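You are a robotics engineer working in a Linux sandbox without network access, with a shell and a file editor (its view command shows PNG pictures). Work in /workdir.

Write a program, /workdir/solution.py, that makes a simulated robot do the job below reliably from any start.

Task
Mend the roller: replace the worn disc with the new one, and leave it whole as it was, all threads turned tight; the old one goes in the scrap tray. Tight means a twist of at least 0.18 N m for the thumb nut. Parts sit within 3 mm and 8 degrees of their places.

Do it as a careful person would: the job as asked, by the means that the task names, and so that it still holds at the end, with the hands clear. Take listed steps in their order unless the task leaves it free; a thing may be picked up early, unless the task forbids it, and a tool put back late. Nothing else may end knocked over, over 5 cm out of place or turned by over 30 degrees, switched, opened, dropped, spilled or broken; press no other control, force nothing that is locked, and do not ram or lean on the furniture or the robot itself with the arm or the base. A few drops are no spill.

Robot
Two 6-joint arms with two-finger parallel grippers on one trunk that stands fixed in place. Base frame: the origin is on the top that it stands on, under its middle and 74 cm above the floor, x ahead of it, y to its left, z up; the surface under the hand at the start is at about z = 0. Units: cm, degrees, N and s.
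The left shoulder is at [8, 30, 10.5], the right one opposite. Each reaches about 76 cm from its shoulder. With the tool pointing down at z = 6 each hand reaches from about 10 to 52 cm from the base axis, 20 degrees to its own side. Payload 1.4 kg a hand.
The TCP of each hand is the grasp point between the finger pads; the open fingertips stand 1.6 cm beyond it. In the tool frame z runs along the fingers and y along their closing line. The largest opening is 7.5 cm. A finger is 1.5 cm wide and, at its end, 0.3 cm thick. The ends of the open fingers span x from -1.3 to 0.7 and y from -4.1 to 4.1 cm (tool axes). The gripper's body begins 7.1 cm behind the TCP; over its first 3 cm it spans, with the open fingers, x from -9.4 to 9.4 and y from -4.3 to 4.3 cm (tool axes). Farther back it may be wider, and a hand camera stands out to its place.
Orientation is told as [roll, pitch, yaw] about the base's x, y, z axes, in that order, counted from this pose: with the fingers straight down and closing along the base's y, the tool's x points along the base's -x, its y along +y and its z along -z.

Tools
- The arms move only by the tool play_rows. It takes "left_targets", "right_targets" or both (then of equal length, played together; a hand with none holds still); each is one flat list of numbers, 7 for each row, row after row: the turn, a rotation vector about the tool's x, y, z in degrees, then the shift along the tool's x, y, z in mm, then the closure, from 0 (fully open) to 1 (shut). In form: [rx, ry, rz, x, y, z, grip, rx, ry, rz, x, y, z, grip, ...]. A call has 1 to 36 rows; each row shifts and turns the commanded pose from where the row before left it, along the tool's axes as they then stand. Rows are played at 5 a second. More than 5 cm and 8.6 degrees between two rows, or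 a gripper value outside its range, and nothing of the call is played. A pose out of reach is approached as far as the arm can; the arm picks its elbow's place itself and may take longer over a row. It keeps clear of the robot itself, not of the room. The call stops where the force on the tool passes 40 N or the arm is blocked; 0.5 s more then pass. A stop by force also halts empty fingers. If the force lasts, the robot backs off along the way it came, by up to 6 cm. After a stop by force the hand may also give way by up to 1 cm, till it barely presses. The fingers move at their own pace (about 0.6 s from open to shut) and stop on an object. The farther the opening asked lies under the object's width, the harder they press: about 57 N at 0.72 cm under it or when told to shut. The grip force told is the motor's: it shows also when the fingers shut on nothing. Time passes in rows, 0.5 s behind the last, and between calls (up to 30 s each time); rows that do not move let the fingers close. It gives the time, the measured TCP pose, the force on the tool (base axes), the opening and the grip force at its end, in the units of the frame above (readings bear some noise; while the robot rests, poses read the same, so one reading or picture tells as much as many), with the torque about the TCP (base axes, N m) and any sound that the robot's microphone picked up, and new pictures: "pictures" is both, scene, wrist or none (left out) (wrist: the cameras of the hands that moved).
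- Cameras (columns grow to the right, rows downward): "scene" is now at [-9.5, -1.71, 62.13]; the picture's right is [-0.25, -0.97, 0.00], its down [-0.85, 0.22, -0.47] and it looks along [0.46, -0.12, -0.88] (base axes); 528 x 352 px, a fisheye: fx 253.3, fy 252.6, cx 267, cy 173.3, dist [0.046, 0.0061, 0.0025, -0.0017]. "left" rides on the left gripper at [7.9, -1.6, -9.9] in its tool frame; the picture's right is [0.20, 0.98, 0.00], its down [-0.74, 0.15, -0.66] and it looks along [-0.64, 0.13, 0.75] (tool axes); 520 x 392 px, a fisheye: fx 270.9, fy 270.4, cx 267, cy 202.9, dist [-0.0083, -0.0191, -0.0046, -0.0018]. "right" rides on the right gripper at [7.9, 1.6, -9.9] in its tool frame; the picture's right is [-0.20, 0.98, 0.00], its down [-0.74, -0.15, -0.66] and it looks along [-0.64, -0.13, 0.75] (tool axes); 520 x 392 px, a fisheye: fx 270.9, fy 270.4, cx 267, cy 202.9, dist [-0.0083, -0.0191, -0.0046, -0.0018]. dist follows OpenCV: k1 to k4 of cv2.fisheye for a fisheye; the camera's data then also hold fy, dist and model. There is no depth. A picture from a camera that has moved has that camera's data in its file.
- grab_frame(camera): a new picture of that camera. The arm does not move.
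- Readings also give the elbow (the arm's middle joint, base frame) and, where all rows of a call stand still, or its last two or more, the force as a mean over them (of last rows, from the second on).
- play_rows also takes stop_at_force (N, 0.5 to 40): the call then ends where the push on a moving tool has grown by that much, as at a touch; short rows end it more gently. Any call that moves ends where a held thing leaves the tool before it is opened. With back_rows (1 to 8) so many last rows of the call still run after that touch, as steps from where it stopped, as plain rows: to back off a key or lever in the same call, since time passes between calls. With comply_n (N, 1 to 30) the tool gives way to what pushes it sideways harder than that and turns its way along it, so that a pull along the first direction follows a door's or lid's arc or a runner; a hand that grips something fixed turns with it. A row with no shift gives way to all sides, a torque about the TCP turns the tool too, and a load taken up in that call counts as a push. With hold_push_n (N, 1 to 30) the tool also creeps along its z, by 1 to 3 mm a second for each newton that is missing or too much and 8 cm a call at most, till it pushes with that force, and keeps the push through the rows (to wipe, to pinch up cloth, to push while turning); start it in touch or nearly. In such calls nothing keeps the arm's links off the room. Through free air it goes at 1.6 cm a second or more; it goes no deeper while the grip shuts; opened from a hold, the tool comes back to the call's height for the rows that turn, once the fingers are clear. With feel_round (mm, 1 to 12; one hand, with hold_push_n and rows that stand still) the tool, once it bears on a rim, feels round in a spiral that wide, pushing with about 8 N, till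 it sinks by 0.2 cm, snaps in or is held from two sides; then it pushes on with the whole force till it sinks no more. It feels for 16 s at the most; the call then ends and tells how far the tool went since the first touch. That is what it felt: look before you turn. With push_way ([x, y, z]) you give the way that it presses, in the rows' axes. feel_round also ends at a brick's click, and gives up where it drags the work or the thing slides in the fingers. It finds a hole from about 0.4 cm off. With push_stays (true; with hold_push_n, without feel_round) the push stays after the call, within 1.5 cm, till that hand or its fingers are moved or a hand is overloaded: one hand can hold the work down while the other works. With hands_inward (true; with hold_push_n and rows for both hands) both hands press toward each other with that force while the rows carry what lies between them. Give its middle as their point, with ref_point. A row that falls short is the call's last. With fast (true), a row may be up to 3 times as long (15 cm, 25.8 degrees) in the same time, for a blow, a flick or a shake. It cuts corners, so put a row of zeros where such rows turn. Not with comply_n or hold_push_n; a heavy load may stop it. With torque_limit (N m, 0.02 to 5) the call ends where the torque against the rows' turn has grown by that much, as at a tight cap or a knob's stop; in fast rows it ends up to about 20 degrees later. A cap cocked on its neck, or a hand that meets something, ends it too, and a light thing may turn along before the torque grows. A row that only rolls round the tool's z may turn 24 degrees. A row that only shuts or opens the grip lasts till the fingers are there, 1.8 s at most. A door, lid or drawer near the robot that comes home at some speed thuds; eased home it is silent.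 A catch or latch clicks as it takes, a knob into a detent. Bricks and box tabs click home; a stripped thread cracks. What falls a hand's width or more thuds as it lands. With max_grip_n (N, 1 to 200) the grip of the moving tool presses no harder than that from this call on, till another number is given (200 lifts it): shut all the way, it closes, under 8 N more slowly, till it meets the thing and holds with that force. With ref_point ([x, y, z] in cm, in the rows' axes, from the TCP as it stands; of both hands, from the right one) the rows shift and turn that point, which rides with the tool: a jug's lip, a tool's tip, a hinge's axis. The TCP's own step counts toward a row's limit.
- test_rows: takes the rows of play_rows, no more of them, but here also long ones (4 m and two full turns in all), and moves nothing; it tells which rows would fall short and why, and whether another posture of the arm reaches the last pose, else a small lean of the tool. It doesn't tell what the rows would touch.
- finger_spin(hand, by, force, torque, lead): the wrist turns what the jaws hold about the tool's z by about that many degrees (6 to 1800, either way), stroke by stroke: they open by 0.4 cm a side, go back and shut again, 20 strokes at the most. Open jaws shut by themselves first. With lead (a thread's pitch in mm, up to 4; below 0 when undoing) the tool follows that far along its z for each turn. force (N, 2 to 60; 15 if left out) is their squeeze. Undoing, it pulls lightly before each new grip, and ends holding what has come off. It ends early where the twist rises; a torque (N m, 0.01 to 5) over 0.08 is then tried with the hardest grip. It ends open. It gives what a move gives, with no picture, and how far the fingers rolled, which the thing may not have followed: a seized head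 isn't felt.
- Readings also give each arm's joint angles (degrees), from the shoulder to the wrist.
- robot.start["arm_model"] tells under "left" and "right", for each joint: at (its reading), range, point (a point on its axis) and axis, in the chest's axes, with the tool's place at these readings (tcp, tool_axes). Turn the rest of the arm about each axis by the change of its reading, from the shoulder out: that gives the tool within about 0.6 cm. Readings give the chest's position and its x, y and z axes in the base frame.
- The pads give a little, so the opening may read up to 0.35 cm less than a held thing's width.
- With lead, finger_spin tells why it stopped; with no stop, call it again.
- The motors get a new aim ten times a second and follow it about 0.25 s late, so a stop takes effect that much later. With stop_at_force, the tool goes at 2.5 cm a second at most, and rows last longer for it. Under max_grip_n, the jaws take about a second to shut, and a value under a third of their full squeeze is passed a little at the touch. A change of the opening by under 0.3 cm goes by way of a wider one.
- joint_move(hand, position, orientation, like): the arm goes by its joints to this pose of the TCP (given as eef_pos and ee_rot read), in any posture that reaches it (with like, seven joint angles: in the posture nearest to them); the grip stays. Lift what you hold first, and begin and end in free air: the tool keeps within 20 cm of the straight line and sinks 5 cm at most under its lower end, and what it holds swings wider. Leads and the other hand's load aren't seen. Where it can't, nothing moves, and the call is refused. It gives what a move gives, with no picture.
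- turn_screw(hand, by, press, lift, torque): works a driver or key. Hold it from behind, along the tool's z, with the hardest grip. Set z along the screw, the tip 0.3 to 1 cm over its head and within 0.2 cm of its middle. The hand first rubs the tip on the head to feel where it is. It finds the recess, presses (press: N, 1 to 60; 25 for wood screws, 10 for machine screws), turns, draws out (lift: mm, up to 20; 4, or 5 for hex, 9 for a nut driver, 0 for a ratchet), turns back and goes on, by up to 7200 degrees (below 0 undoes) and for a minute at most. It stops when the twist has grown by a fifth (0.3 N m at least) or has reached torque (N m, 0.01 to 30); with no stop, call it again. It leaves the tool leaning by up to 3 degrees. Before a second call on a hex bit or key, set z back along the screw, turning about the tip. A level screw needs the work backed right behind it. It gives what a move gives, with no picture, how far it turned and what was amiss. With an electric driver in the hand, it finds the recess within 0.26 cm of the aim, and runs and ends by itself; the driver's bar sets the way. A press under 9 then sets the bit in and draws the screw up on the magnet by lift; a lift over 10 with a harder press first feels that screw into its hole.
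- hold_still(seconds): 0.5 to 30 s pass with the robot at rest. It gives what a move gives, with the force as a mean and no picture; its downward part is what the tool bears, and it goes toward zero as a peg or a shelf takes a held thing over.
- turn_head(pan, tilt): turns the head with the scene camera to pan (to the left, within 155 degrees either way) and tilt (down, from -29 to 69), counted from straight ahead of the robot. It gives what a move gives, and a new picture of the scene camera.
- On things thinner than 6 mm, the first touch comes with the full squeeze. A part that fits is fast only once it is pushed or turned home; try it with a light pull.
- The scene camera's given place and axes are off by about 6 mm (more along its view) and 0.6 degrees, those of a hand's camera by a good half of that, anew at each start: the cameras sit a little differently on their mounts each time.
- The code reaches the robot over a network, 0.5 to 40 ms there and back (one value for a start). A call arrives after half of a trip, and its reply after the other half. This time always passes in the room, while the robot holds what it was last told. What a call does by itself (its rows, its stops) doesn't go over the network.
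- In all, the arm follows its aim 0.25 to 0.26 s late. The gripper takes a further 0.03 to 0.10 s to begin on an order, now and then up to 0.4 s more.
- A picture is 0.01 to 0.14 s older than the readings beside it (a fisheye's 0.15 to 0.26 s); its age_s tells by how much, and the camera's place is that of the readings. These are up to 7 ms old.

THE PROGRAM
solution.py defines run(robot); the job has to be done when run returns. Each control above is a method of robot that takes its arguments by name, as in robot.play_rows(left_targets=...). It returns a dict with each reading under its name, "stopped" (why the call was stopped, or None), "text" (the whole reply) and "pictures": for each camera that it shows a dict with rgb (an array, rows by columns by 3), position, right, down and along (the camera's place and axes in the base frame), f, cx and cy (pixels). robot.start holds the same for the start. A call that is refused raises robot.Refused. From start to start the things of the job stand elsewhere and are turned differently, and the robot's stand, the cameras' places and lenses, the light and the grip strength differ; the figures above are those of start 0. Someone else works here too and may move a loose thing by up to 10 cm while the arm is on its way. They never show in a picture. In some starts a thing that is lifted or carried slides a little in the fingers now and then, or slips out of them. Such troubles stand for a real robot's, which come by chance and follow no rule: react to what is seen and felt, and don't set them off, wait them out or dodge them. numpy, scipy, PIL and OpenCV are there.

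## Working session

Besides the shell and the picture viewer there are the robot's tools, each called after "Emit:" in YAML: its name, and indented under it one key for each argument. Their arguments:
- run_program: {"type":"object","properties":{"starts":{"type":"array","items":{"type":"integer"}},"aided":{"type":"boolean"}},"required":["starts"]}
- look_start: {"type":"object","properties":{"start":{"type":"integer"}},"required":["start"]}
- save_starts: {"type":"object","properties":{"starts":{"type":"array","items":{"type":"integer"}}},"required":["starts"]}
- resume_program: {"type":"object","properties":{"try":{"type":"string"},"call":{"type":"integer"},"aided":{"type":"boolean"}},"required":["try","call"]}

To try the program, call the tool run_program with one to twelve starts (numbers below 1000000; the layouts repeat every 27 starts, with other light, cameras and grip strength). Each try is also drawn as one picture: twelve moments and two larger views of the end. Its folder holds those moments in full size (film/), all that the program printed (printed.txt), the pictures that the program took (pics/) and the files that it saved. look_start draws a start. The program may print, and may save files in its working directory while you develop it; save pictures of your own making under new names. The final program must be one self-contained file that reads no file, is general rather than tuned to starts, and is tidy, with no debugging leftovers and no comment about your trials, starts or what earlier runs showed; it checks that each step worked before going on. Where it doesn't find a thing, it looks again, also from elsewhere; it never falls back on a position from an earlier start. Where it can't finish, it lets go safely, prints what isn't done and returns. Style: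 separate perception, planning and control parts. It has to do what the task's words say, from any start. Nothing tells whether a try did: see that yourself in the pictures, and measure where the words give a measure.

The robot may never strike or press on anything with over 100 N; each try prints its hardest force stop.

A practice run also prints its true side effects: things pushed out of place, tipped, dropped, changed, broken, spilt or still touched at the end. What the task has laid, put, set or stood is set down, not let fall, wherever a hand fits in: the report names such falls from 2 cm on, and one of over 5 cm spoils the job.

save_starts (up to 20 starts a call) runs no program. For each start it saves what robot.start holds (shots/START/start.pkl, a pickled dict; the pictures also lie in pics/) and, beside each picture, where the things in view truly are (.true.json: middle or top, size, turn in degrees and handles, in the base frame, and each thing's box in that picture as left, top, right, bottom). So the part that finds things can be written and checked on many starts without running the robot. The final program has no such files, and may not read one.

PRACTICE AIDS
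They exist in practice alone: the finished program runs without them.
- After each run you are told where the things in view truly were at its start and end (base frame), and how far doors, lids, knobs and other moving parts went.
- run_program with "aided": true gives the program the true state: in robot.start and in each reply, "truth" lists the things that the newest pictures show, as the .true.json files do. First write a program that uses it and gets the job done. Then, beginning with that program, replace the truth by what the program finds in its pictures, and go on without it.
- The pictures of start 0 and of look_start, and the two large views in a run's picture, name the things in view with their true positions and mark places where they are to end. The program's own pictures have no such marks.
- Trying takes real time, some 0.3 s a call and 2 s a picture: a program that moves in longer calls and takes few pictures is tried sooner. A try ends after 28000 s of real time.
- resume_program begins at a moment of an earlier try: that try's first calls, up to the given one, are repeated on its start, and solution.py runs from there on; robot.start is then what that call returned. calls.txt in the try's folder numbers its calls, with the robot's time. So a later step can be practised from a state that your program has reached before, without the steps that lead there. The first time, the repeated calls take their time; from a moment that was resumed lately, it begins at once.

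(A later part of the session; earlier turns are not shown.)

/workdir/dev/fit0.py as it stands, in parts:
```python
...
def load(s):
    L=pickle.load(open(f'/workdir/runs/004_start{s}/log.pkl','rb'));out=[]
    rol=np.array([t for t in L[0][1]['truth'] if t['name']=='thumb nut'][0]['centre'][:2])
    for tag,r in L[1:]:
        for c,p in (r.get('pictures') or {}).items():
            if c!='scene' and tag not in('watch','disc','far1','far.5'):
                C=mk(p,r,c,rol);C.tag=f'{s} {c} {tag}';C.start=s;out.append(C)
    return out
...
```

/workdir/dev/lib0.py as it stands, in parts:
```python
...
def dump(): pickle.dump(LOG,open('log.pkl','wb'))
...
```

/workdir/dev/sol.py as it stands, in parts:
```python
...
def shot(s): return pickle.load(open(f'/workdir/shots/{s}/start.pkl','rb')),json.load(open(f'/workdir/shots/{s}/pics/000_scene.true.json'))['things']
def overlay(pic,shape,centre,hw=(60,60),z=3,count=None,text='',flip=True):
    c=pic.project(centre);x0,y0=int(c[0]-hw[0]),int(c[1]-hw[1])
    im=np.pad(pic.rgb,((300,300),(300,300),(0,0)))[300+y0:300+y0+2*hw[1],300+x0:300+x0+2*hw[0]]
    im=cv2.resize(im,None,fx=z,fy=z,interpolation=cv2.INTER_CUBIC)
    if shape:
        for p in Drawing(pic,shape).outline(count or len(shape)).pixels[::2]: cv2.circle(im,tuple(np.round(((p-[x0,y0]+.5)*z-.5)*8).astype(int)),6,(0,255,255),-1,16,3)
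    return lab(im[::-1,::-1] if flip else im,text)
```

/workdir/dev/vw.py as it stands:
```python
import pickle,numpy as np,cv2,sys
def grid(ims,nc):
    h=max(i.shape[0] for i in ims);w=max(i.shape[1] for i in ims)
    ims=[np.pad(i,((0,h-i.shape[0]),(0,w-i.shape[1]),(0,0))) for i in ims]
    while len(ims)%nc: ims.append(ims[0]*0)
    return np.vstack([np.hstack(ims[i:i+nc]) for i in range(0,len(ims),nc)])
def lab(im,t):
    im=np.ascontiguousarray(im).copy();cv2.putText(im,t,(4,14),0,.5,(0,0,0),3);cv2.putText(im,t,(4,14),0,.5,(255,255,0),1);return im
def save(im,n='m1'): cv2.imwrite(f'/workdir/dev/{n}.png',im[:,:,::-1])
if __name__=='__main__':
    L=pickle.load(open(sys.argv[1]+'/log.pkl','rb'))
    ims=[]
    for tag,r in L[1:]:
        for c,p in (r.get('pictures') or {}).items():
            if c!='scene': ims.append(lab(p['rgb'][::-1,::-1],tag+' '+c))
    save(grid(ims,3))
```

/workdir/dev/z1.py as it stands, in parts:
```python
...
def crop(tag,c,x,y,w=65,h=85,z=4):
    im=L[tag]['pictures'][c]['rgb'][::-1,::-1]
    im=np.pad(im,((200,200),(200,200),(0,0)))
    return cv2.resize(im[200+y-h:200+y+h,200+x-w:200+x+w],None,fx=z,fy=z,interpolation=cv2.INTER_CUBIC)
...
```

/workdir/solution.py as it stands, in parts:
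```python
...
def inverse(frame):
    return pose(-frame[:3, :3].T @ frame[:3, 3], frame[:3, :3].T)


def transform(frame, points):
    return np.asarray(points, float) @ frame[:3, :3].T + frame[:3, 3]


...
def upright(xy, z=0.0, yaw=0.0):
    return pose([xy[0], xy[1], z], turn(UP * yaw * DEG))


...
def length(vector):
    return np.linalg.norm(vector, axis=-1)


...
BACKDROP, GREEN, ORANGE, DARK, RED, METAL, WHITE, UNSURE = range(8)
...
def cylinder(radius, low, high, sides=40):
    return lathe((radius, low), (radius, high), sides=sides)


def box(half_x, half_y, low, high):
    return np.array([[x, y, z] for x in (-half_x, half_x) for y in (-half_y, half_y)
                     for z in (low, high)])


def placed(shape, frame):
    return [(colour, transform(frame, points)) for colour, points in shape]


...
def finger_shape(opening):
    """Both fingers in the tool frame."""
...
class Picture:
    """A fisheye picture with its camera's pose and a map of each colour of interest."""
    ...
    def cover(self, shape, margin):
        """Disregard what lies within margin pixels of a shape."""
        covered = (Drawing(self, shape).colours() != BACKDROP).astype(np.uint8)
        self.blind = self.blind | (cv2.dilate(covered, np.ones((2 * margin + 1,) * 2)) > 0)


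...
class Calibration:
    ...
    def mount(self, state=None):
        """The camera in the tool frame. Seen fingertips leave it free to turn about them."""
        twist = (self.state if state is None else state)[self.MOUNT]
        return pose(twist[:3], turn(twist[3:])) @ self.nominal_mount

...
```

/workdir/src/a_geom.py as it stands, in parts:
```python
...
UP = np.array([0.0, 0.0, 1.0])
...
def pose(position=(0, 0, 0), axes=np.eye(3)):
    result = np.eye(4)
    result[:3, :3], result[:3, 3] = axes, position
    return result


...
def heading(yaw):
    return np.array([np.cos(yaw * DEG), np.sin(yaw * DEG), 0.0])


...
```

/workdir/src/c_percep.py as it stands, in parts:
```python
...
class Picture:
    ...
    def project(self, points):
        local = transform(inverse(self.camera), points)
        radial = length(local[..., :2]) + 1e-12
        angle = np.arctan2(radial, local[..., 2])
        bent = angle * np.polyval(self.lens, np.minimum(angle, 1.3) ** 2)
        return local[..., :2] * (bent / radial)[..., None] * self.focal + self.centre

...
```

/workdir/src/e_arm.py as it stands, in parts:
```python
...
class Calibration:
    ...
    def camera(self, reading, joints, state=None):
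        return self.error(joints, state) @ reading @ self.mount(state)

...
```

View /workdir/dev/m1.png

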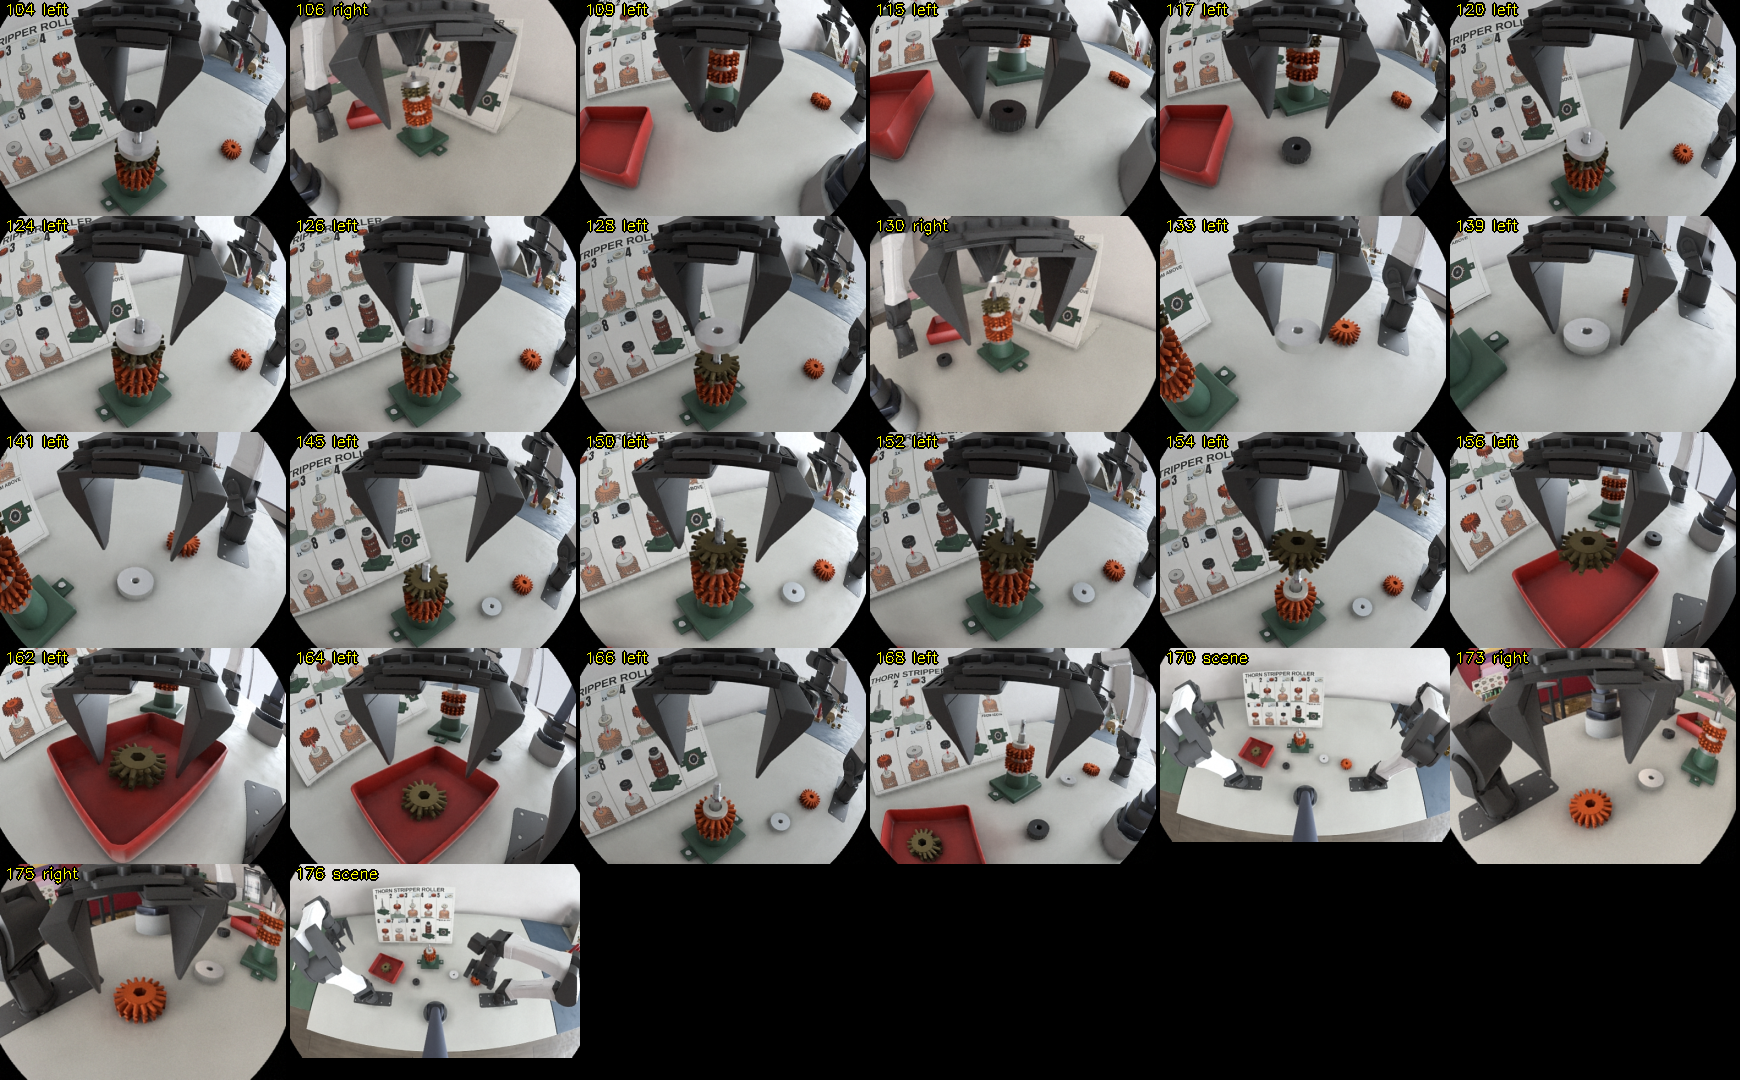

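```bash
cd /workdir/dev; cat > crop.py <<'E'
# crop.py ncols zoom half run:idx:x:y ...   (x,y in flipped picture)
from sol import *
nc,z,h=int(sys.argv[1]),float(sys.argv[2]),int(sys.argv[3]);C={};ims=[]
for a in sys.argv[4:]:
    r,i,x,y=a.split(':');i,x,y=int(i),int(x),int(y)
    if r not in C: C[r]=pickle.load(open('/workdir/runs/'+r+'/log.pkl','rb'))
    (c,p),=C[r][i][2]['pictures'].items();im=p['rgb'] if c=='scene' else p['rgb'][::-1,::-1]
    im=np.pad(im,((h,h),(h,h),(0,0)))[y:y+2*h,x:x+2*h]
    ims.append(lab(cv2.resize(im,None,fx=z,fy=z,interpolation=cv2.INTER_CUBIC),a))
save(grid(ims,nc))
E
R=006_start0; python3 crop.py 4 3.5 60 $R:104:250:220 $R:106:230:150 $R:124:250:215 $R:128:250:230 $R:133:250:215 $R:139:250:215 $R:152:250:200 $R:154:250:240 $R:166:250:280 $R:168:275:170 $R:173:255:290 $R:175:255:240; sed -n '/^\[107\]/,/^\[117\]/p;/^\[154\]/,/^\[164\]/p' ../runs/006_start0/notes.txt | grep play | cut -c1-170; for s in 3 13; do grep -A22 ' tray \[' ../runs/006_start$s/notes.txt | tail -23| cut -c1-170; grep 'tray' ../runs/006_start$s/notes.txt; grep OFF ../runs/006_start$s/notes.txt; done
```

```text
[107]   . play_r r t163 [25.74, -43.78, 15.69] [-1.6, -10.5, -32.6] F [-0.3, 0.3, -1.3] T [-0.01, -0.03, -0.04] w 7.51 0.10
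[108]   . play_r l t165 [13.27, 7.51, 8.87] [-4.1, -17.3, -36.4] F [0.5, -1.0, 1.2] T [0.01, 0.03, -0.02] w 3.26 56.80
[109]   . play_r l t166 [13.26, 7.55, 8.8] [-4.1, -17.3, -36.4] F [0.13, 0.04, -0.06] T [0.0, 0.0, 0.03] w 3.26 57.10
[110]   . play_r l t167 [13.3, 7.36, 3.46] [-4.1, -17.3, -36.4] F [1.0, -0.1, -0.1] T [0.02, 0.0, -0.05] w 3.26 56.90
[111]   . play_r l t169 [13.24, 7.4, 2.76] [-4.1, -17.3, -36.5] F [-0.18, 0.74, 4.93] T [0.11, 0.05, 0.0] w 3.26 57.10
[112]   . play_r l t170 [13.2, 7.38, 2.74] [-4.1, -17.3, -36.5] F [-0.26, 0.78, 8.42] T [0.15, 0.05, 0.05] w 3.26 57.40
[113]   . play_r l t171 [13.29, 7.39, 2.81] [-4.1, -17.3, -36.3] F [-0.6, 0.5, 0.5] T [0.01, 0.01, 0.03] w 3.26 57.10
[114]   . play_r l t172 [13.23, 7.38, 2.8] [-4.1, -17.3, -36.4] F [0.21, -0.03, 0.61] T [-0.01, 0.01, 0.02] w 5.47 0.00
[115]   . play_r l t172 [13.23, 7.38, 2.8] [-4.1, -17.3, -36.4] F [-0.1, -0.07, 0.19] T [0.03, -0.01, 0.01] w 5.47 0.20
[116]   . play_r l t174 [13.2, 7.65, 8.44] [-4.0, -17.0, -36.4] F [0.4, -0.5, -0.3] T [-0.01, -0.03, 0.03] w 5.47 0.00
[117]   . play_r l t175 [13.19, 7.61, 8.53] [-4.0, -17.1, -36.4] F [-0.2, 0.06, -0.88] T [-0.04, -0.02, 0.01] w 5.47 0.10
[154]   . play_r l t224 [25.3, 1.84, 18.86] [-2.2, -18.9, -49.3] F [-0.43, 0.7, -1.16] T [0.02, -0.02, -0.01] w 5.44 57.20
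[155]   . play_r l t226 [21.44, 24.54, 9.02] [1.9, -17.9, -75.4] F [1.0, -0.3, 0.3] T [0.0, 0.0, 0.03] w 5.44 57.10
[156]   . play_r l t227 [21.43, 24.55, 9.02] [1.9, -17.9, -75.3] F [0.15, -0.39, 0.36] T [0.01, 0.03, -0.05] w 5.44 57.00
[157]   . play_r l t228 [21.49, 24.49, 3.55] [2.4, -18.1, -75.6] F [0.8, 0.9, 0.4] T [0.02, -0.02, -0.04] w 5.44 56.60
[158]   . play_r l t230 [21.5, 24.53, 3.07] [2.3, -18.1, -75.4] F [-0.7, -0.44, 7.39] T [0.07, 0.09, -0.01] w 5.44 57.10
[159]   . play_r l t231 [21.5, 24.55, 3.06] [2.3, -18.1, -75.4] F [-0.87, 0.11, 10.66] T [0.08, 0.13, -0.03] w 5.44 56.70
[160]   . play_r l t232 [21.53, 24.54, 3.1] [2.3, -18.1, -75.4] F [-0.4, -0.7, 1.0] T [0.04, 0.0, 0.05] w 5.44 57.30
[161]   . play_r l t233 [21.52, 24.53, 3.09] [2.3, -18.1, -75.4] F [-0.08, -0.17, 0.51] T [0.06, 0.02, 0.03] w 7.51 0.10
[162]   . play_r l t234 [21.52, 24.53, 3.08] [2.3, -18.1, -75.4] F [-0.09, -0.1, 0.73] T [0.01, 0.01, 0.0] w 7.51 0.00
[163]   . play_r l t235 [21.38, 24.59, 8.73] [1.8, -18.2, -75.5] F [0.3, -0.4, -1.7] T [0.01, -0.04, 0.03] w 7.51 0.00
[164]   . play_r l t236 [21.38, 24.59, 8.73] [1.9, -18.2, -75.4] F [-0.06, -0.12, -0.31] T [-0.01, 0.02, 0.03] w 7.51 0.20
[167]      TRUTH scrap tray [14.9, 1.3, 1.8] -85.00 0
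[167] register 233 0.71 [-0.23 -0.1   0.19 -0.3  -0.07 -0.09]
[168]   . play_r l t245 [14.12, 1.31, 8.26] [0.2, -26.5, -138.4] F [-0.7, -0.9, -1.5] T [0.01, -0.02, 0.02] w 7.46 0.00
[169]   . play_r l t246 [14.11, 1.31, 8.25] [0.2, -26.5, -138.4] F [-0.01, -0.25, -0.46] T [-0.03, 0.01, 0.02] w 7.46 0.10
[169] register 306 0.79 [-0.01 -0.    0.1  -0.05 -0.12  0.07]
[169] route 16 2.72 2.42
[170]   . play_r l t250 [24.53, -12.81, 19.02] [-3.0, -28.0, -60.2] F [-2.3, 3.7, -2.4] T [-0.02, -0.06, 0.0] w 7.46 0.00
[171]   . play_r l t250 [24.56, -12.93, 19.03] [-3.0, -28.1, -60.2] F [-0.19, 0.34, -0.29] T [-0.03, -0.01, -0.03] w 7.46 0.10
[171] register 248 0.74 [ 0.22  0.14 -0.02 -0.06 -0.08  0.31]
[171] watch [ 20.06   1.27  14.58  -0.   -25.   -63.9 ] 9.77
[171] route 6 2.51 2.21
[172]   . play_r l t252 [18.71, -0.48, 14.9] [-3.1, -27.4, -59.5] F [0.9, -1.4, 1.7] T [0.04, 0.02, -0.01] w 7.46 0.10
[173]   . play_r l t253 [18.81, -0.47, 14.89] [-3.1, -27.4, -59.4] F [-0.03, -1.16, 0.95] T [-0.01, 0.0, 0.01] w 7.46 0.00
[173] register 252 0.78 [ 0.12  0.05 -0.11  0.11  0.02  0.15]
[173] route 16 5.96 2.50
[174]   . play_r l t256 [24.4, 43.66, 15.34] [-1.5, -12.3, 39.0] F [-0.5, -0.5, -1.1] T [0.04, -0.03, 0.02] w 7.46 0.10
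[175]   . turn_head
[175] CHECKPOINT 5 call 175
[176]   . play_r r t258 [24.48, -44.01, 15.86] [1.5, -12.7, -30.1] F [-0.42, 0.5, 0.04] T [-0.01, -0.01, -0.02] w 7.49 0.00
[176] new [  21.54  -35.51    2.05    0.    -15.   -110.41] 2.66
[176] route 12 4.36 2.50
[177]   . play_r r t261 [21.28, -35.53, 10.48] [0.9, -12.0, -106.0] F [0.9, -1.3, 0.2] T [-0.02, 0.04, 0.03] w 7.49 0.10
[178]   . play_r r t262 [21.25, -35.52, 10.47] [0.9, -12.0, -106.1] F [0.26, -0.4, 0.2] T [0.03, -0.04, -0.01] w 7.49 0.10
[2]      TRUTH scrap tray [14.4, 2.0, 1.8] -85.00 0
[7] tray 1.00 70 0.67 [15.26  2.3  -0.11  0.01  0.01 94.5 ]
[159] tray [  15.66    2.61    2.48    0.    -25.   -141.49] 1.66
[167]      TRUTH scrap tray [14.9, 1.3, 1.8] -85.00 0
[7] OFF [ 0.44  0.24 -0.  ]
[168]      TRUTH scrap tray [36.0, 20.5, 1.8] -52.00 0
[168] register 0 0.00 [0. 0. 0. 0. 0. 0.]
[169]   . play_r l t242 [36.21, 19.67, 8.26] [-0.6, -24.8, 2.5] F [-0.8, -0.7, -1.4] T [-0.02, -0.02, 0.02] w 7.45 0.00
[170]   . play_r l t243 [36.21, 19.67, 8.24] [-0.6, -24.8, 2.5] F [-0.21, -0.26, -0.42] T [-0.01, -0.03, -0.01] w 7.45 0.00
[170] register 0 0.00 [0. 0. 0. 0. 0. 0.]
[170] route 17 2.71 2.41
[171]   . play_r l t247 [31.38, -7.05, 18.64] [-0.4, -25.5, -55.1] F [0.7, -0.4, 1.1] T [-0.01, -0.01, 0.05] w 7.45 0.10
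[172]   . play_r l t248 [31.37, -7.04, 18.62] [-0.4, -25.4, -55.1] F [0.72, -1.2, 0.48] T [0.02, 0.03, 0.02] w 7.45 0.00
[172] register 258 0.75 [-0.07 -0.   -0.02 -0.01 -0.04 -0.07]
[172] watch [ 23.09   5.35  14.58   0.   -25.   -55.27] 10.41
[172] route 6 2.35 2.05
[173]   . play_r l t249 [23.06, 4.15, 14.46] [-0.4, -25.1, -55.8] F [1.5, -1.8, 0.7] T [0.04, 0.03, 0.01] w 7.45 0.10
[174]   . play_r l t250 [23.07, 4.19, 14.42] [-0.4, -25.0, -55.8] F [0.54, -0.71, 0.84] T [-0.01, 0.01, -0.01] w 7.45 0.10
[174] register 275 0.85 [ 0.01 -0.07  0.01 -0.03 -0.03  0.  ]
[174] route 15 6.22 2.50
[175]   . play_r l t254 [24.63, 42.18, 15.36] [-0.8, -9.9, 34.4] F [0.8, -0.2, 0.0] T [-0.02, 0.0, -0.04] w 7.45 0.10
[176]   . turn_head
[176] CHECKPOINT 5 call 176
[177]   . play_r r t256 [24.62, -44.01, 15.4] [-1.7, -10.7, -33.5] F [-0.44, 0.43, -0.4] T [-0.01, 0.0, 0.01] w 7.49 0.10
[177] new [ 29.78   4.97   2.05   0.   -15.   146.15] 2.08
[177] route 31 3.10 2.50
[178]   . play_r r t262 [29.68, 4.55, 9.93] [-0.5, -13.8, 147.4] F [0.9, 1.3, 0.3] T [-0.03, 0.01, -0.01] w 7.49 0.10
[179]   . play_r r t263 [29.64, 4.54, 9.9] [-0.4, -13.8, 147.4] F [0.28, 0.28, 0.17] T [-0.02, 0.01, 0.0] w 7.49 0.00
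[2]      TRUTH scrap tray [35.9, 19.6, 1.8] -52.00 0
[7] tray 1.00 83 0.98 [ 36.63  20.69  -0.05   0.05   0.01 127.92]
[159] tray [ 36.12  20.67   2.48   0.   -25.     3.1 ] 1.59
[168]      TRUTH scrap tray [36.0, 20.5, 1.8] -52.00 0
[7] OFF [0.36 0.42 0.  ]
```

View /workdir/dev/m1.png

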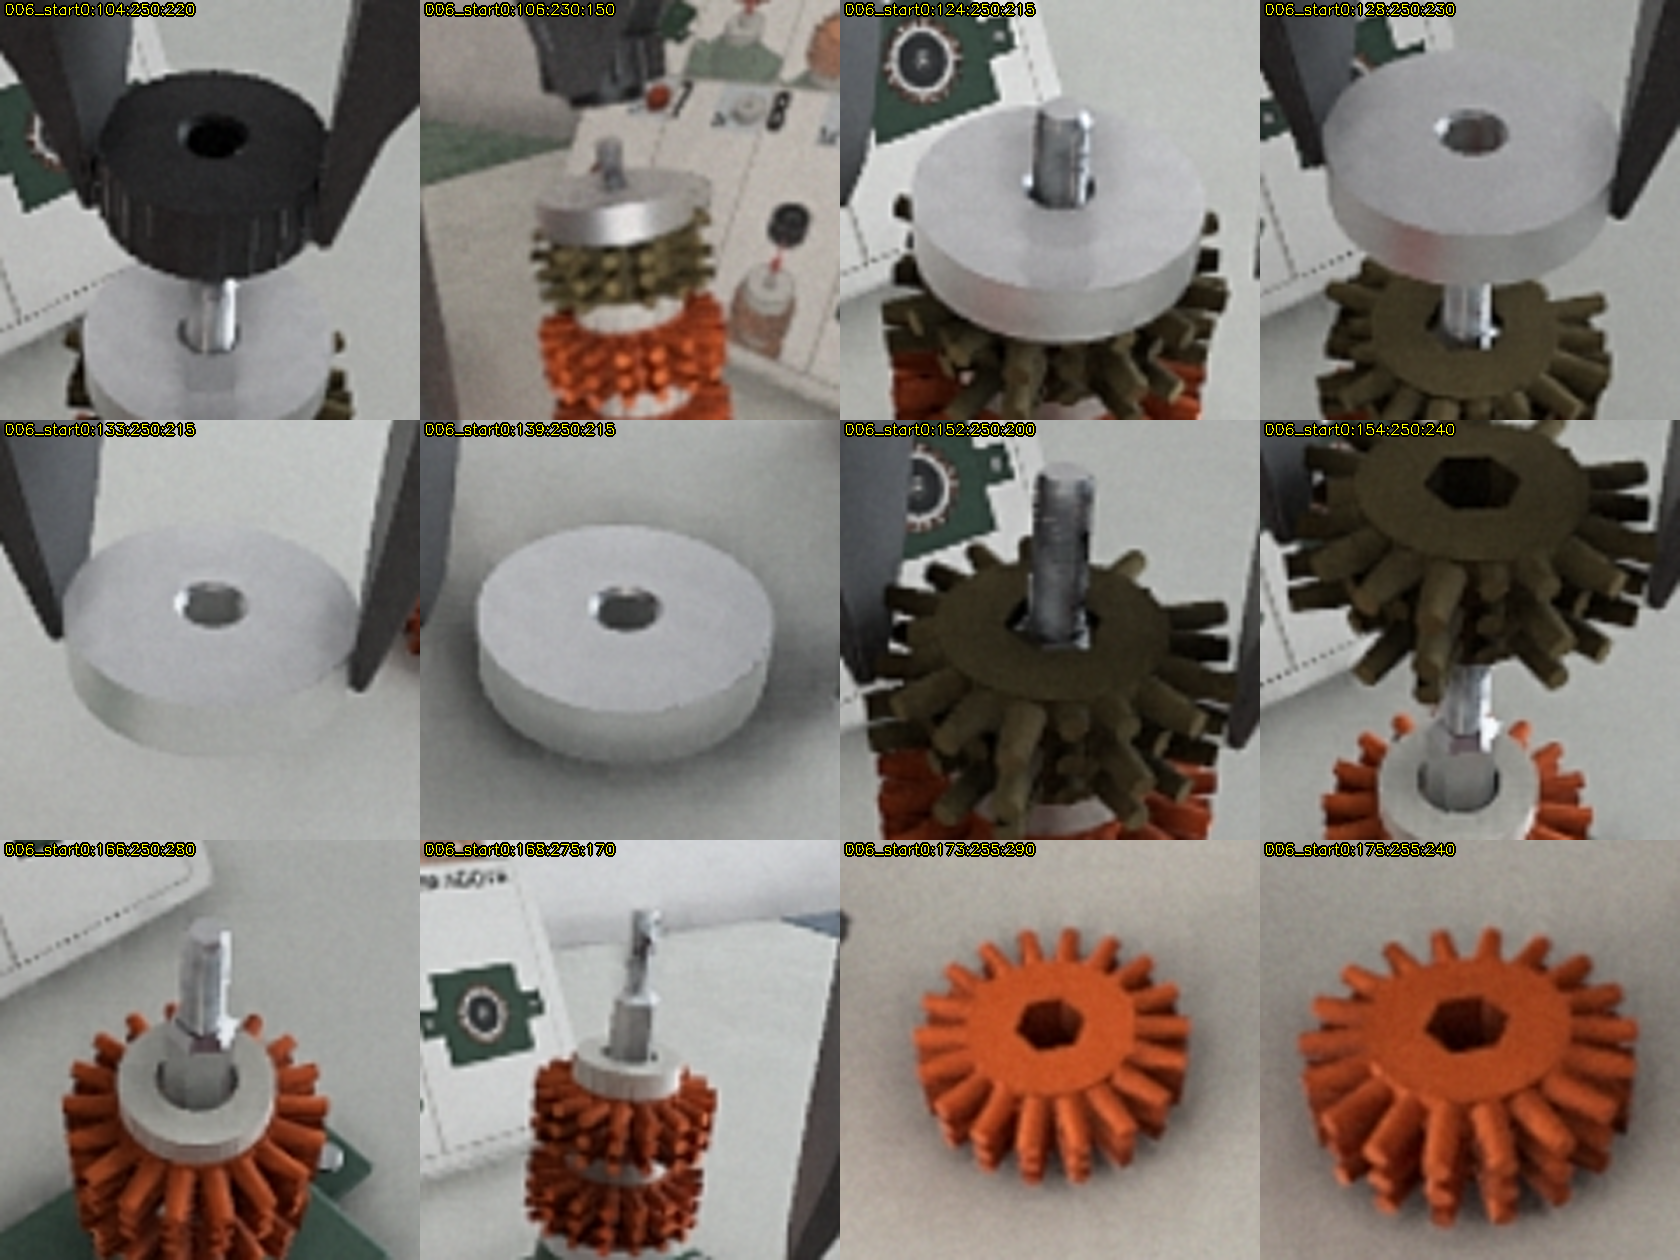

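```bash
cd /workdir; for s in 3 13; do sed -n '/^\[159\] tray/,/^\[168\]/p' runs/006_start$s/notes.txt | cut -c1-170; done; for s in 0 3 13 24; do echo; grep -E 'unscrew|rise 1[3-9]|down|TRUTH (thumb|end|worn)|spot' runs/006_start$s/notes.txt | cut -c1-100 | tail -n +4 | tr '\n' ';' | sed 's/  */ /g'; done; sed -n '/^\[39\]/,/^\[48\]/p;/^\[101\]/,/^\[103\]/p' runs/006_start13/notes.txt | cut -c1-170
```

```text
[159] tray [  15.66    2.61    2.48    0.    -25.   -141.49] 1.66
[159] route 14 -1.38 -1.63
[160]   . play_r l t236 [14.41, 1.05, 8.66] [0.3, -26.1, -138.0] F [-0.3, -0.4, 0.5] T [0.02, 0.03, -0.01] w 5.46 52.40
[161]   . play_r l t237 [14.41, 1.06, 8.67] [0.3, -26.1, -138.0] F [0.11, -0.51, 0.09] T [0.0, 0.02, 0.03] w 5.46 51.90
[161]      TRUTH worn disc [15.3, 1.9, 7.6] -160.00 1
[161] register 298 0.77 [-0.62  0.03  0.23 -0.45 -0.2  -0.37]
[162]   . play_r l t238 [14.11, 1.35, 3.27] [0.5, -26.5, -138.4] F [-0.9, -0.5, 0.2] T [0.07, 0.03, 0.03] w 5.46 52.00
[163]   . play_r l t240 [14.16, 1.35, 2.55] [0.4, -26.5, -138.3] F [0.01, 0.58, 4.12] T [-0.03, -0.04, 0.01] w 5.46 52.00
[163] down 0.40 0.17
[164]   . play_r l t241 [14.16, 1.34, 2.52] [0.5, -26.5, -138.3] F [0.06, 1.4, 7.74] T [-0.11, -0.11, 0.04] w 5.46 52.20
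[164] down 0.70 0.14
[165]   . play_r l t242 [14.06, 1.32, 2.55] [0.5, -26.5, -138.3] F [0.3, 1.0, 1.9] T [-0.06, -0.08, 0.01] w 5.46 52.10
[166]   . play_r l t243 [14.04, 1.37, 2.57] [0.2, -26.5, -138.2] F [-0.17, 0.5, 0.38] T [-0.02, 0.02, 0.01] w 7.46 0.00
[167]   . play_r l t244 [14.04, 1.37, 2.57] [0.2, -26.5, -138.2] F [-0.1, 0.3, 0.11] T [0.01, 0.02, 0.0] w 7.46 0.10
[167]      TRUTH worn disc [15.5, 1.7, 1.4] -161.00 0
[167]      TRUTH scrap tray [14.9, 1.3, 1.8] -85.00 0
[167] register 233 0.71 [-0.23 -0.1   0.19 -0.3  -0.07 -0.09]
[168]   . play_r l t245 [14.12, 1.31, 8.26] [0.2, -26.5, -138.4] F [-0.7, -0.9, -1.5] T [0.01, -0.02, 0.02] w 7.46 0.00
[159] tray [ 36.12  20.67   2.48   0.   -25.     3.1 ] 1.59
[159] route 11 -1.30 -1.60
[160]   . play_r l t232 [36.16, 19.61, 8.31] [-0.3, -24.1, 2.2] F [-0.1, -0.1, -0.3] T [0.0, 0.07, 0.02] w 5.47 56.60
[161]   . play_r l t232 [36.2, 19.65, 8.31] [-0.3, -24.2, 2.3] F [0.23, -0.74, -0.16] T [0.01, 0.02, 0.04] w 5.47 55.90
[161]      TRUTH worn disc [36.0, 19.6, 7.6] -37.00 1
[161] register 0 0.00 [0. 0. 0. 0. 0. 0.]
[162]   . play_r l t234 [36.14, 19.51, 3.16] [-0.6, -24.6, 2.5] F [0.2, -0.9, -0.3] T [0.0, 0.06, -0.03] w 5.47 56.00
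[163]   . play_r l t236 [36.12, 19.55, 2.21] [-0.6, -24.6, 2.5] F [-0.24, -0.09, 1.52] T [0.04, 0.02, -0.01] w 5.47 56.00
[163] down 0.40 -0.17
[164]   . play_r l t237 [36.13, 19.57, 2.19] [-0.6, -24.6, 2.6] F [-0.49, -0.53, 4.23] T [0.11, 0.05, 0.03] w 5.47 55.30
[164] down 0.70 -0.19
[165]   . play_r l t238 [36.29, 19.5, 2.18] [-0.7, -25.1, 2.6] F [-1.1, -0.02, 5.5] T [0.15, 0.08, 0.05] w 5.47 55.60
[165] down 1.00 -0.20
[166]   . play_r l t239 [36.3, 19.51, 2.22] [-0.7, -25.1, 2.6] F [-1.1, 0.8, 0.8] T [0.05, 0.02, 0.01] w 5.47 56.30
[167]   . play_r l t240 [36.34, 19.47, 2.27] [-0.8, -25.2, 2.6] F [-0.98, -0.03, 0.39] T [0.03, -0.01, -0.02] w 7.45 0.10
[168]   . play_r l t241 [36.35, 19.47, 2.27] [-0.8, -25.2, 2.6] F [-0.59, 0.51, -0.08] T [0.0, 0.02, 0.0] w 7.45 0.10

[34] unscrew left 15;[71] TRUTH thumb nut [26.0, 3.0, 14.9] -85.00 0;[94] rise 13 0.10 [ 25.19 3.43 16.34 0.3 -14.04 14.14];[98] rise 14 0.09 [ 25.18 3.42 16.4 0.3 -14.02 13.94];[102] rise 15 0.58 [ 25.18 3.42 16.86 -0.2 -14.13 14.15];[104] TRUTH thumb nut [26.1, 3.0, 17.0] -144.00 1;[107] spot [ 13.79 10.17 2. 0. -15. -38.15] 3.60;[109] TRUTH thumb nut [14.6, 9.3, 6.9] -129.00 1;[111] down 0.40 0.08;[112] down 0.70 0.06;[115] TRUTH thumb nut [14.6, 9.2, 0.9] -129.00 0;[126] TRUTH end flange [26.1, 3.1, 13.1] -90.00 0;[128] TRUTH end flange [26.0, 3.1, 16.6] -90.00 0;[130] TRUTH end flange [26.0, 3.1, 16.7] -90.00 0;[131] spot [ 17.92 -7.74 1.8 0. -15. -72.45] 3.79;[133] TRUTH end flange [18.9, -8.5, 6.7] -111.00 1;[135] down 0.40 0.07;[136] down 0.70 0.06;[139] TRUTH end flange [18.8, -8.6, 0.5] -111.00 0;[154] TRUTH worn disc [25.9, 3.2, 17.1] -90.00 0;[156] TRUTH worn disc [21.4, 25.2, 7.3] -115.00 0;[158] down 0.40 -0.02;[159] down 0.70 -0.03;[162] TRUTH worn disc [21.6, 25.2, 1.4] -115.00 0;
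[34] unscrew right 15;[72] TRUTH thumb nut [26.0, -12.0, 14.9] -80.00 0;[96] rise 13 0.10 [ 26.6 -11.97 16.45 0.32 -14.86 109.75];[100] rise 14 0.08 [ 26.62 -12.02 16.46 0.56 -14.33 109.9 ];[104] rise 15 0.84 [ 26.62 -12.14 17.29 -0.19 -14.9 109.32];[106] TRUTH thumb nut [25.9, -12.3, 17.0] -138.00 0;[109] spot [ 27.76 1.88 2. 0. -15. 25.49] 3.56;[111] TRUTH thumb nut [27.5, 1.6, 7.1] -154.00 0;[113] down 0.40 0.18;[114] down 0.70 0.17;[117] TRUTH thumb nut [27.5, 1.6, 0.9] -154.00 0;[131] TRUTH end flange [25.8, -12.3, 16.9] -90.00 1;[133] TRUTH end flange [25.8, -12.2, 16.9] -90.00 0;[134] spot [ 27.74 -25.91 1.8 -0. -15. -19.67] 3.70;[136] TRUTH end flange [27.8, -26.2, 6.9] -159.00 1;[138] down 0.40 0.03;[139] down 0.70 0.01;[142] TRUTH end flange [27.6, -26.4, 0.5] -159.00 0;[157] TRUTH worn disc [26.0, -12.0, 11.7] -90.00 0;[159] TRUTH worn disc [25.9, -11.9, 17.3] -89.00 0;[161] TRUTH worn disc [15.3, 1.9, 7.6] -160.00 1;[163] down 0.40 0.17;[164] down 0.70 0.14;[167] TRUTH worn disc [15.5, 1.7, 1.4] -161.00 0;
[34] unscrew right 15;[72] TRUTH thumb nut [31.0, -7.0, 14.9] -78.00 0;[96] rise 13 0.09 [ 31.43 -6.62 15.98 0.9 -14.7 110.68];[100] rise 14 0.07 [ 31.44 -6.64 16.09 0.79 -15.01 110.78];[104] rise 15 0.81 [ 31.42 -6.89 16.89 0.09 -14.91 110.59];[106] TRUTH thumb nut [30.9, -7.4, 16.8] -135.00 1;[109] spot [ 18.01 -8.27 2. 0. -15. 91.39] 3.88;[111] TRUTH thumb nut [17.7, -9.4, 7.0] -87.00 1;[113] down 0.40 -0.08;[114] down 0.70 -0.10;[115] down 1.00 -0.12;[118] TRUTH thumb nut [17.9, -9.1, 0.9] -86.00 0;[132] TRUTH end flange [31.0, -7.0, 13.1] -90.00 1;[134] TRUTH end flange [31.0, -7.1, 16.4] -90.00 1;[137] spot [ 27.73 -19.97 1.8 0. -15. -5.56] 3.52;[139] TRUTH end flange [27.7, -20.6, 6.4] -145.00 1;[141] down 0.40 0.05;[142] down 0.70 0.03;[145] TRUTH end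 flange [27.9, -20.8, 0.5] -145.00 0;[159] TRUTH worn disc [30.9, -6.9, 17.4] -90.00 0;[161] TRUTH worn disc [36.0, 19.6, 7.6] -37.00 1;[163] down 0.40 -0.17;[164] down 0.70 -0.19;[165] down 1.00 -0.20;[168] TRUTH worn disc [36.2, 20.4, 1.4] -36.00 0;
[34] unscrew left 15;[71] TRUTH thumb nut [26.0, 8.0, 14.9] -84.00 0;[95] rise 13 0.10 [ 25.7 7.21 16.31 -0.08 -13.72 19.65];[99] rise 14 0.06 [ 25.76 7.25 16.37 0.03 -13.61 19.55];[103] rise 15 0.48 [ 25.81 7.17 16.83 -0.17 -14.02 19.45];[105] TRUTH thumb nut [26.2, 8.1, 17.1] -148.00 1;[108] spot [ 15.92 -1.74 2. 0. -15. -72.65] 3.51;[110] TRUTH thumb nut [16.2, -1.4, 7.0] -173.00 1;[112] down 0.40 0.25;[115] TRUTH thumb nut [16.3, -1.4, 0.9] -173.00 0;[130] TRUTH end flange [25.9, 8.1, 16.7] -90.00 0;[133] spot [ 12.07 8.26 1.8 0. -15. -104.74] 4.01;[135] TRUTH end flange [12.1, 8.8, 6.4] -143.00 1;[137] down 0.40 0.31;[140] TRUTH end flange [12.0, 8.7, 0.5] -144.00 0;[154] TRUTH worn disc [26.0, 8.0, 11.7] -90.00 0;[156] TRUTH worn disc [25.9, 8.1, 17.1] -90.00 1;[158] TRUTH worn disc [25.9, 30.7, 7.3] -69.00 1;[160] down 0.40 0.07;[161] down 0.70 0.04;[164] TRUTH worn disc [26.0, 30.9, 1.4] -69.00 0;[39]   . play_r r t46 [30.84, -6.82, 15.79] [0.1, -16.3, -24.3] F [0.2, -0.5, -0.7] T [0.02, 0.0, 0.07] w 5.02 0.10
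[40]   . play_r r t46 [30.9, -6.72, 15.79] [0.5, -16.3, -24.3] F [-0.05, -0.72, 0.38] T [0.4, -0.19, -0.03] w 3.31 56.10
[41]   . play_r r t50 [31.22, -7.01, 15.87] [-0.7, -14.0, 111.9] F [-2.0, -0.1, -5.5] T [0.21, -0.3, -0.05] w 3.31 55.90
[41] rise 0 0.08 [ 31.4   -6.69  15.73   0.4  -14.89 110.41]
[42]   . play_r r t52 [31.29, -7.14, 15.73] [-0.9, -14.0, 111.9] F [-0.5, -0.3, -1.4] T [-0.01, 0.01, -0.01] w 4.98 0.20
[43]   . play_r r t54 [31.02, -6.9, 15.74] [0.2, -16.4, -24.0] F [-1.1, -1.7, -0.3] T [0.04, -0.02, 0.0] w 4.98 0.00
[44]   . play_r r t54 [31.01, -6.74, 15.75] [0.3, -16.4, -24.2] F [-0.59, -0.83, 0.24] T [0.07, 0.05, 0.0] w 3.34 56.10
[45]   . play_r r t57 [31.25, -7.0, 15.84] [-0.6, -13.9, 112.1] F [-4.3, 0.3, -3.8] T [-0.05, -0.56, -0.06] w 3.34 55.70
[45] rise 1 0.09 [ 31.43  -6.68  15.7    0.5  -14.79 110.6 ]
[46]   . play_r r t58 [31.31, -6.99, 15.63] [-1.1, -13.8, 112.3] F [0.0, -0.3, 0.6] T [0.01, 0.03, 0.02] w 5.02 0.00
[47]   . play_r r t60 [30.91, -6.87, 15.74] [0.0, -16.1, -23.9] F [-0.9, -2.0, -1.7] T [0.0, -0.02, 0.01] w 5.02 0.00
[48]   . play_r r t61 [30.95, -6.7, 15.72] [0.3, -16.1, -24.0] F [-0.63, -0.92, 0.04] T [0.08, -0.11, -0.02] w 3.27 55.90
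[101]   . play_r r t146 [31.24, -7.06, 16.16] [-0.8, -14.2, 112.2] F [0.2, 0.7, 0.5] T [0.01, 0.01, -0.01] w 5.05 0.10
[102]   . play_r r t148 [31.03, -7.02, 16.2] [0.0, -16.3, -23.7] F [-2.5, -1.5, -1.6] T [0.02, -0.03, -0.01] w 5.05 0.20
[103]   . play_r r t149 [31.12, -6.82, 16.23] [0.2, -16.4, -24.1] F [-0.39, -0.9, -0.35] T [0.05, -0.03, -0.01] w 3.27 55.60
```

```bash
cd /workdir/dev; cat > replay.py <<'E'
# replays a try against its own log and stores the located cameras in cams.pkl
import sys,pickle,os,tempfile
run=os.path.abspath('/workdir/runs/'+sys.argv[1]);L=pickle.load(open(run+'/log.pkl','rb'));os.chdir(tempfile.mkdtemp())
G={'__name__':'__main__'};exec(open(run+'/solution.py').read(),G);G['checkpoint']=lambda *a:0
class R:
    start=L[0][2];Refused=KeyError;i=0
    def __getattr__(s,n):
        def f(**k):
            R.i+=1;assert L[R.i][0]==n;return L[R.i][2]
        return f
C={};old=G['Job'].look
def look(J,arm):
    p=old(J,arm);C[R.i]=dict(side=arm.side,camera=p.camera,tool=arm.tool,mount=arm.calibration.mount(),opening=arm.opening,load=arm.load and arm.load.name,stand=J.stand,located=p.located,mounted=[q.name for q in J.mounted]);return p
G['Job'].look=look
G['_run'](R());pickle.dump(C,open(run+'/cams.pkl','wb'));print(len(C))
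E
for s in 0 3; do python3 replay.py 006_start$s & done; wait;for s in 13 24; do python3 replay.py 006_start$s & done; wait
cat >> sol.py <<'E'
def looks(run):
    """(index, picture, info, truth poses in the program's frame)"""
    L=pickle.load(open(f'/workdir/runs/{run}/log.pkl','rb'));C=pickle.load(open(f'/workdir/runs/{run}/cams.pkl','rb'))
    rol=[t for t in shot(int(run.split('start')[1].split('_')[0])%27)[1] if t['name']=='thumb nut'][0]['centre']
    for i,c in C.items():
        p=Picture(L[i][2]['pictures'][c['side']]);p.camera=c['mount'];p.cover(finger_shape(c['opening'])+[(DARK,box(1.9,7,-7.5,-7.1))],3);p.camera=c['camera']
        W=c['stand']@inverse(upright(rol));T={}
        for t in L[i][2].get('truth') or []:
            if 'centre' not in t or t['name']=='nylon spacer' or (t['name']=='disc' and t['centre'][2] in(6.0,8.8) and t['yaw']==-90): continue
            T['new disc' if t['name']=='disc' else t['name']]=W@upright(t['centre'],t['centre'][2]-{'disc':1,'worn disc':1,'thumb nut':.9,'end flange':.5}.get(t['name'],t['centre'][2]),t['yaw']+90)
        yield i,p,c,T
E
python3 -c "
from sol import *
ims=[]
sh=[(DARK,cylinder(.39,12.5,15.1)),(WHITE,transform(upright((0,0),0,30),cylinder(.68,10.6,12.2,6)))]
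for r in ('006_start0','006_start13'):
  for i,p,c,T in looks(r):
    if c['located'] and not c['mounted'] and c['tool'][2,3]>12 and not c['load']:
        ims.append(overlay(p,placed(sh,c['stand']),transform(c['stand'],[0,0,13]),(22,42),9,text=str(i)))
    if c['mounted']==['worn disc'] and not c['load'] and c['tool'][2,3]>11 and length(c['tool'][:2,3]-c['stand'][:2,3])<2:
        ims.append(overlay(p,placed(sh[:1]+[(WHITE,transform(upright((0,0),0,30),cylinder(.73,12.59,12.6,6)))],c['stand']),transform(c['stand'],[0,0,13.7]),(22,42),9,text=str(i)))
save(grid(ims,4))
"
```

```text
34
34
34
34
```

View /workdir/dev/m1.png

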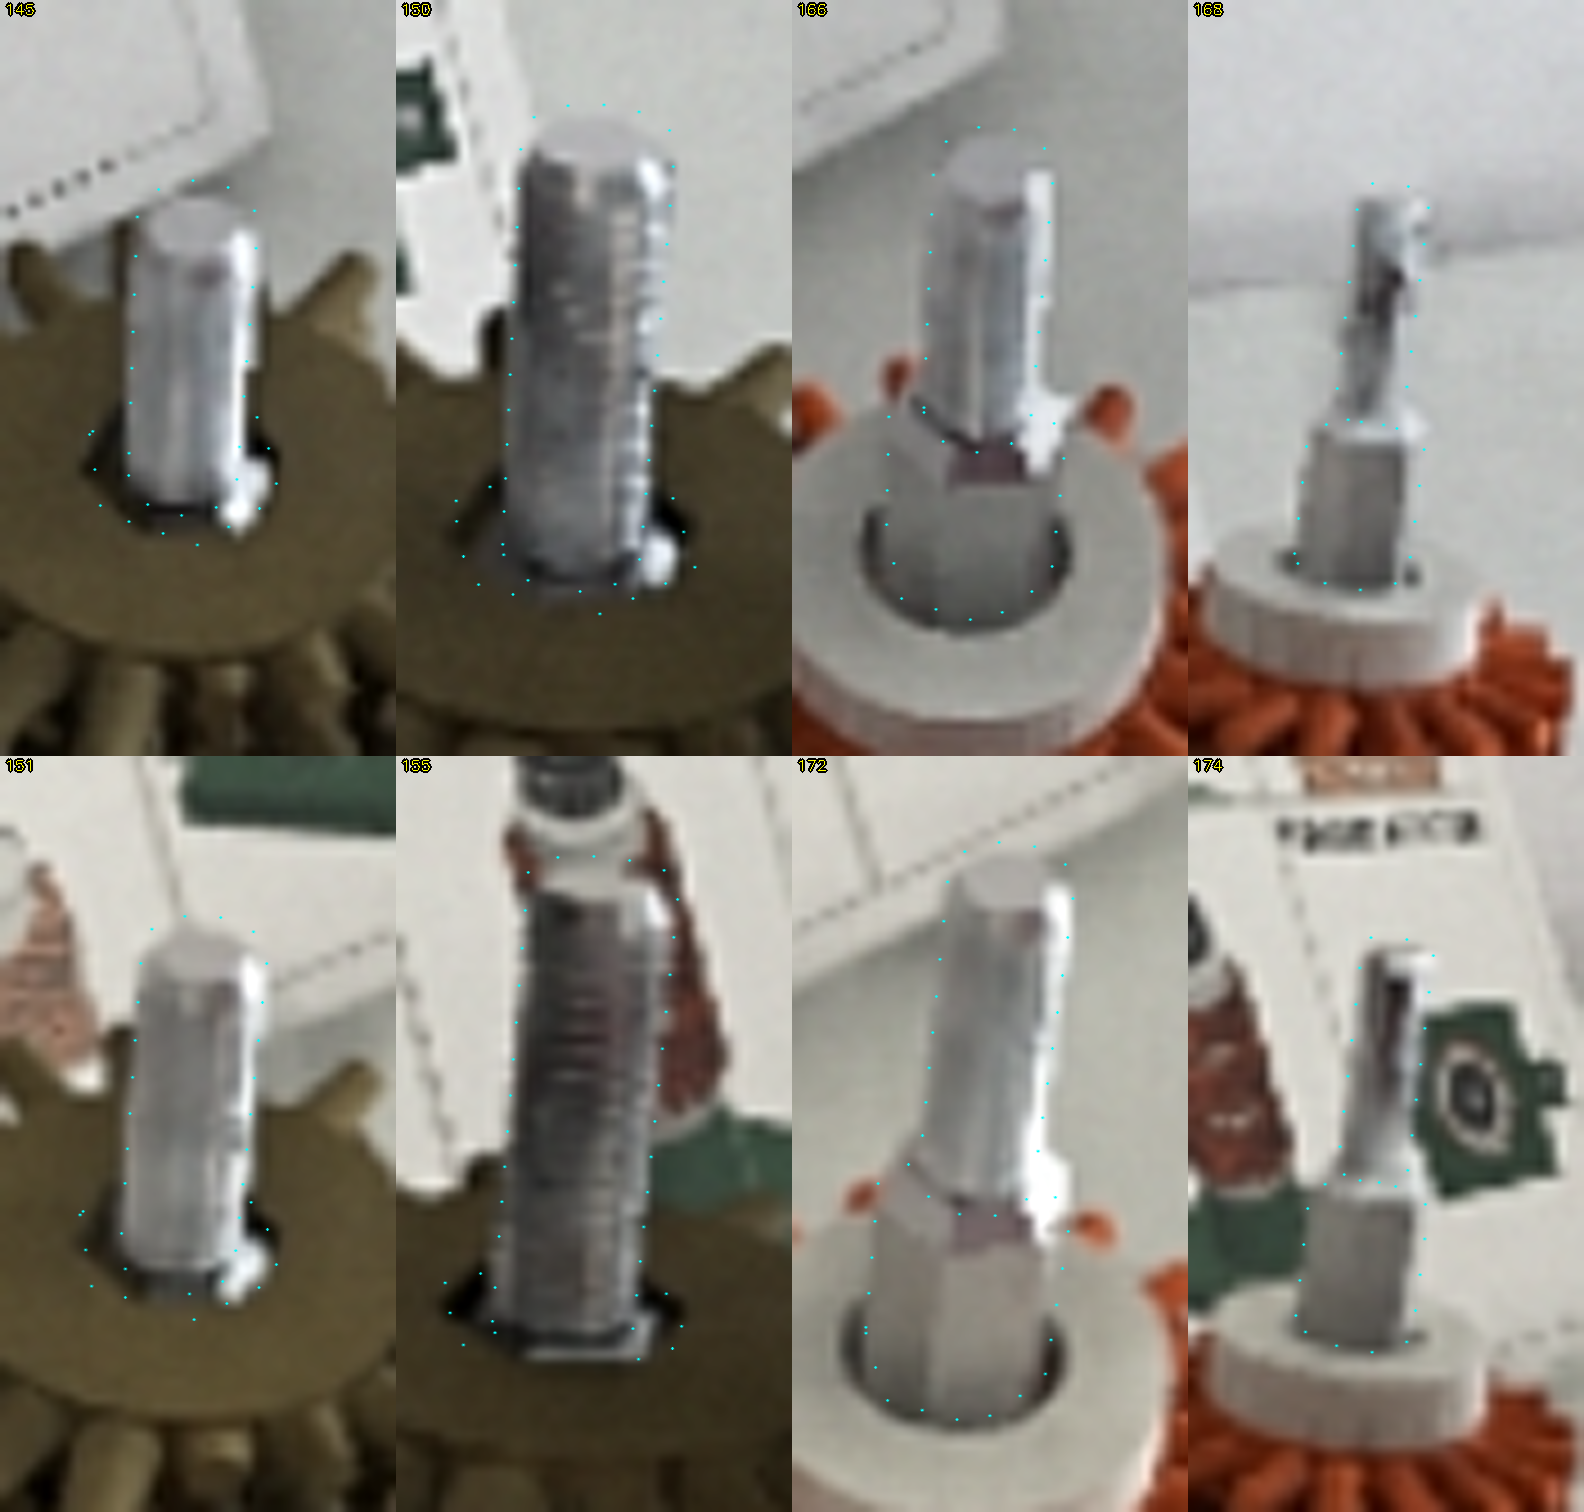

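```bash
cd /workdir/dev; python3 -c "
from sol import *
ims=[]
g=np.stack(np.meshgrid(np.arange(-3,3,.025),np.arange(3,-3,-.025),[0]),-1)[:,:,0]
def face(p,F,t):
    im=cv2.remap(p.rgb,p.project(transform(F,g)).astype(np.float32),None,cv2.INTER_CUBIC)
    im=np.clip(im*1.6,0,255).astype(np.uint8)
    for a in range(30,390,60):
        q=.73*heading(a);cv2.circle(im,(int((q[0]+3)*40),int((3-q[1])*40)),1,(0,255,255),-1)
    for a in range(10,370,20):
        q=2.79*heading(a);q=transform(inverse(F),transform(F,q-.35*UP));e=transform(inverse(F),p.camera[:3,3]);q=q+(e-q)*(-q[2])/(e[2]-q[2]);cv2.circle(im,(int((q[0]+3)*40),int((3-q[1])*40)),1,(0,255,255),-1)
    ims.append(lab(im,t))
for r in ('006_start0','006_start13','006_start3','006_start24'):
  for i,p,c,T in looks(r):
    if c['mounted']==['worn disc'] and not c['load'] and 11<c['tool'][2,3]<14: face(p,c['stand']@pose(12.6*UP),'%d on'%i)
    if c['load']=='worn disc' and not 11<c['tool'][2,3]<14: face(p,T['worn disc']@pose(2*UP),'%d held'%i)
    if not c['mounted'] and not c['load'] and c['side']=='right': face(p,T['new disc']@pose(2*UP),'%d new'%i)
save(grid(ims,5))
"
```

```text
(no output)
```

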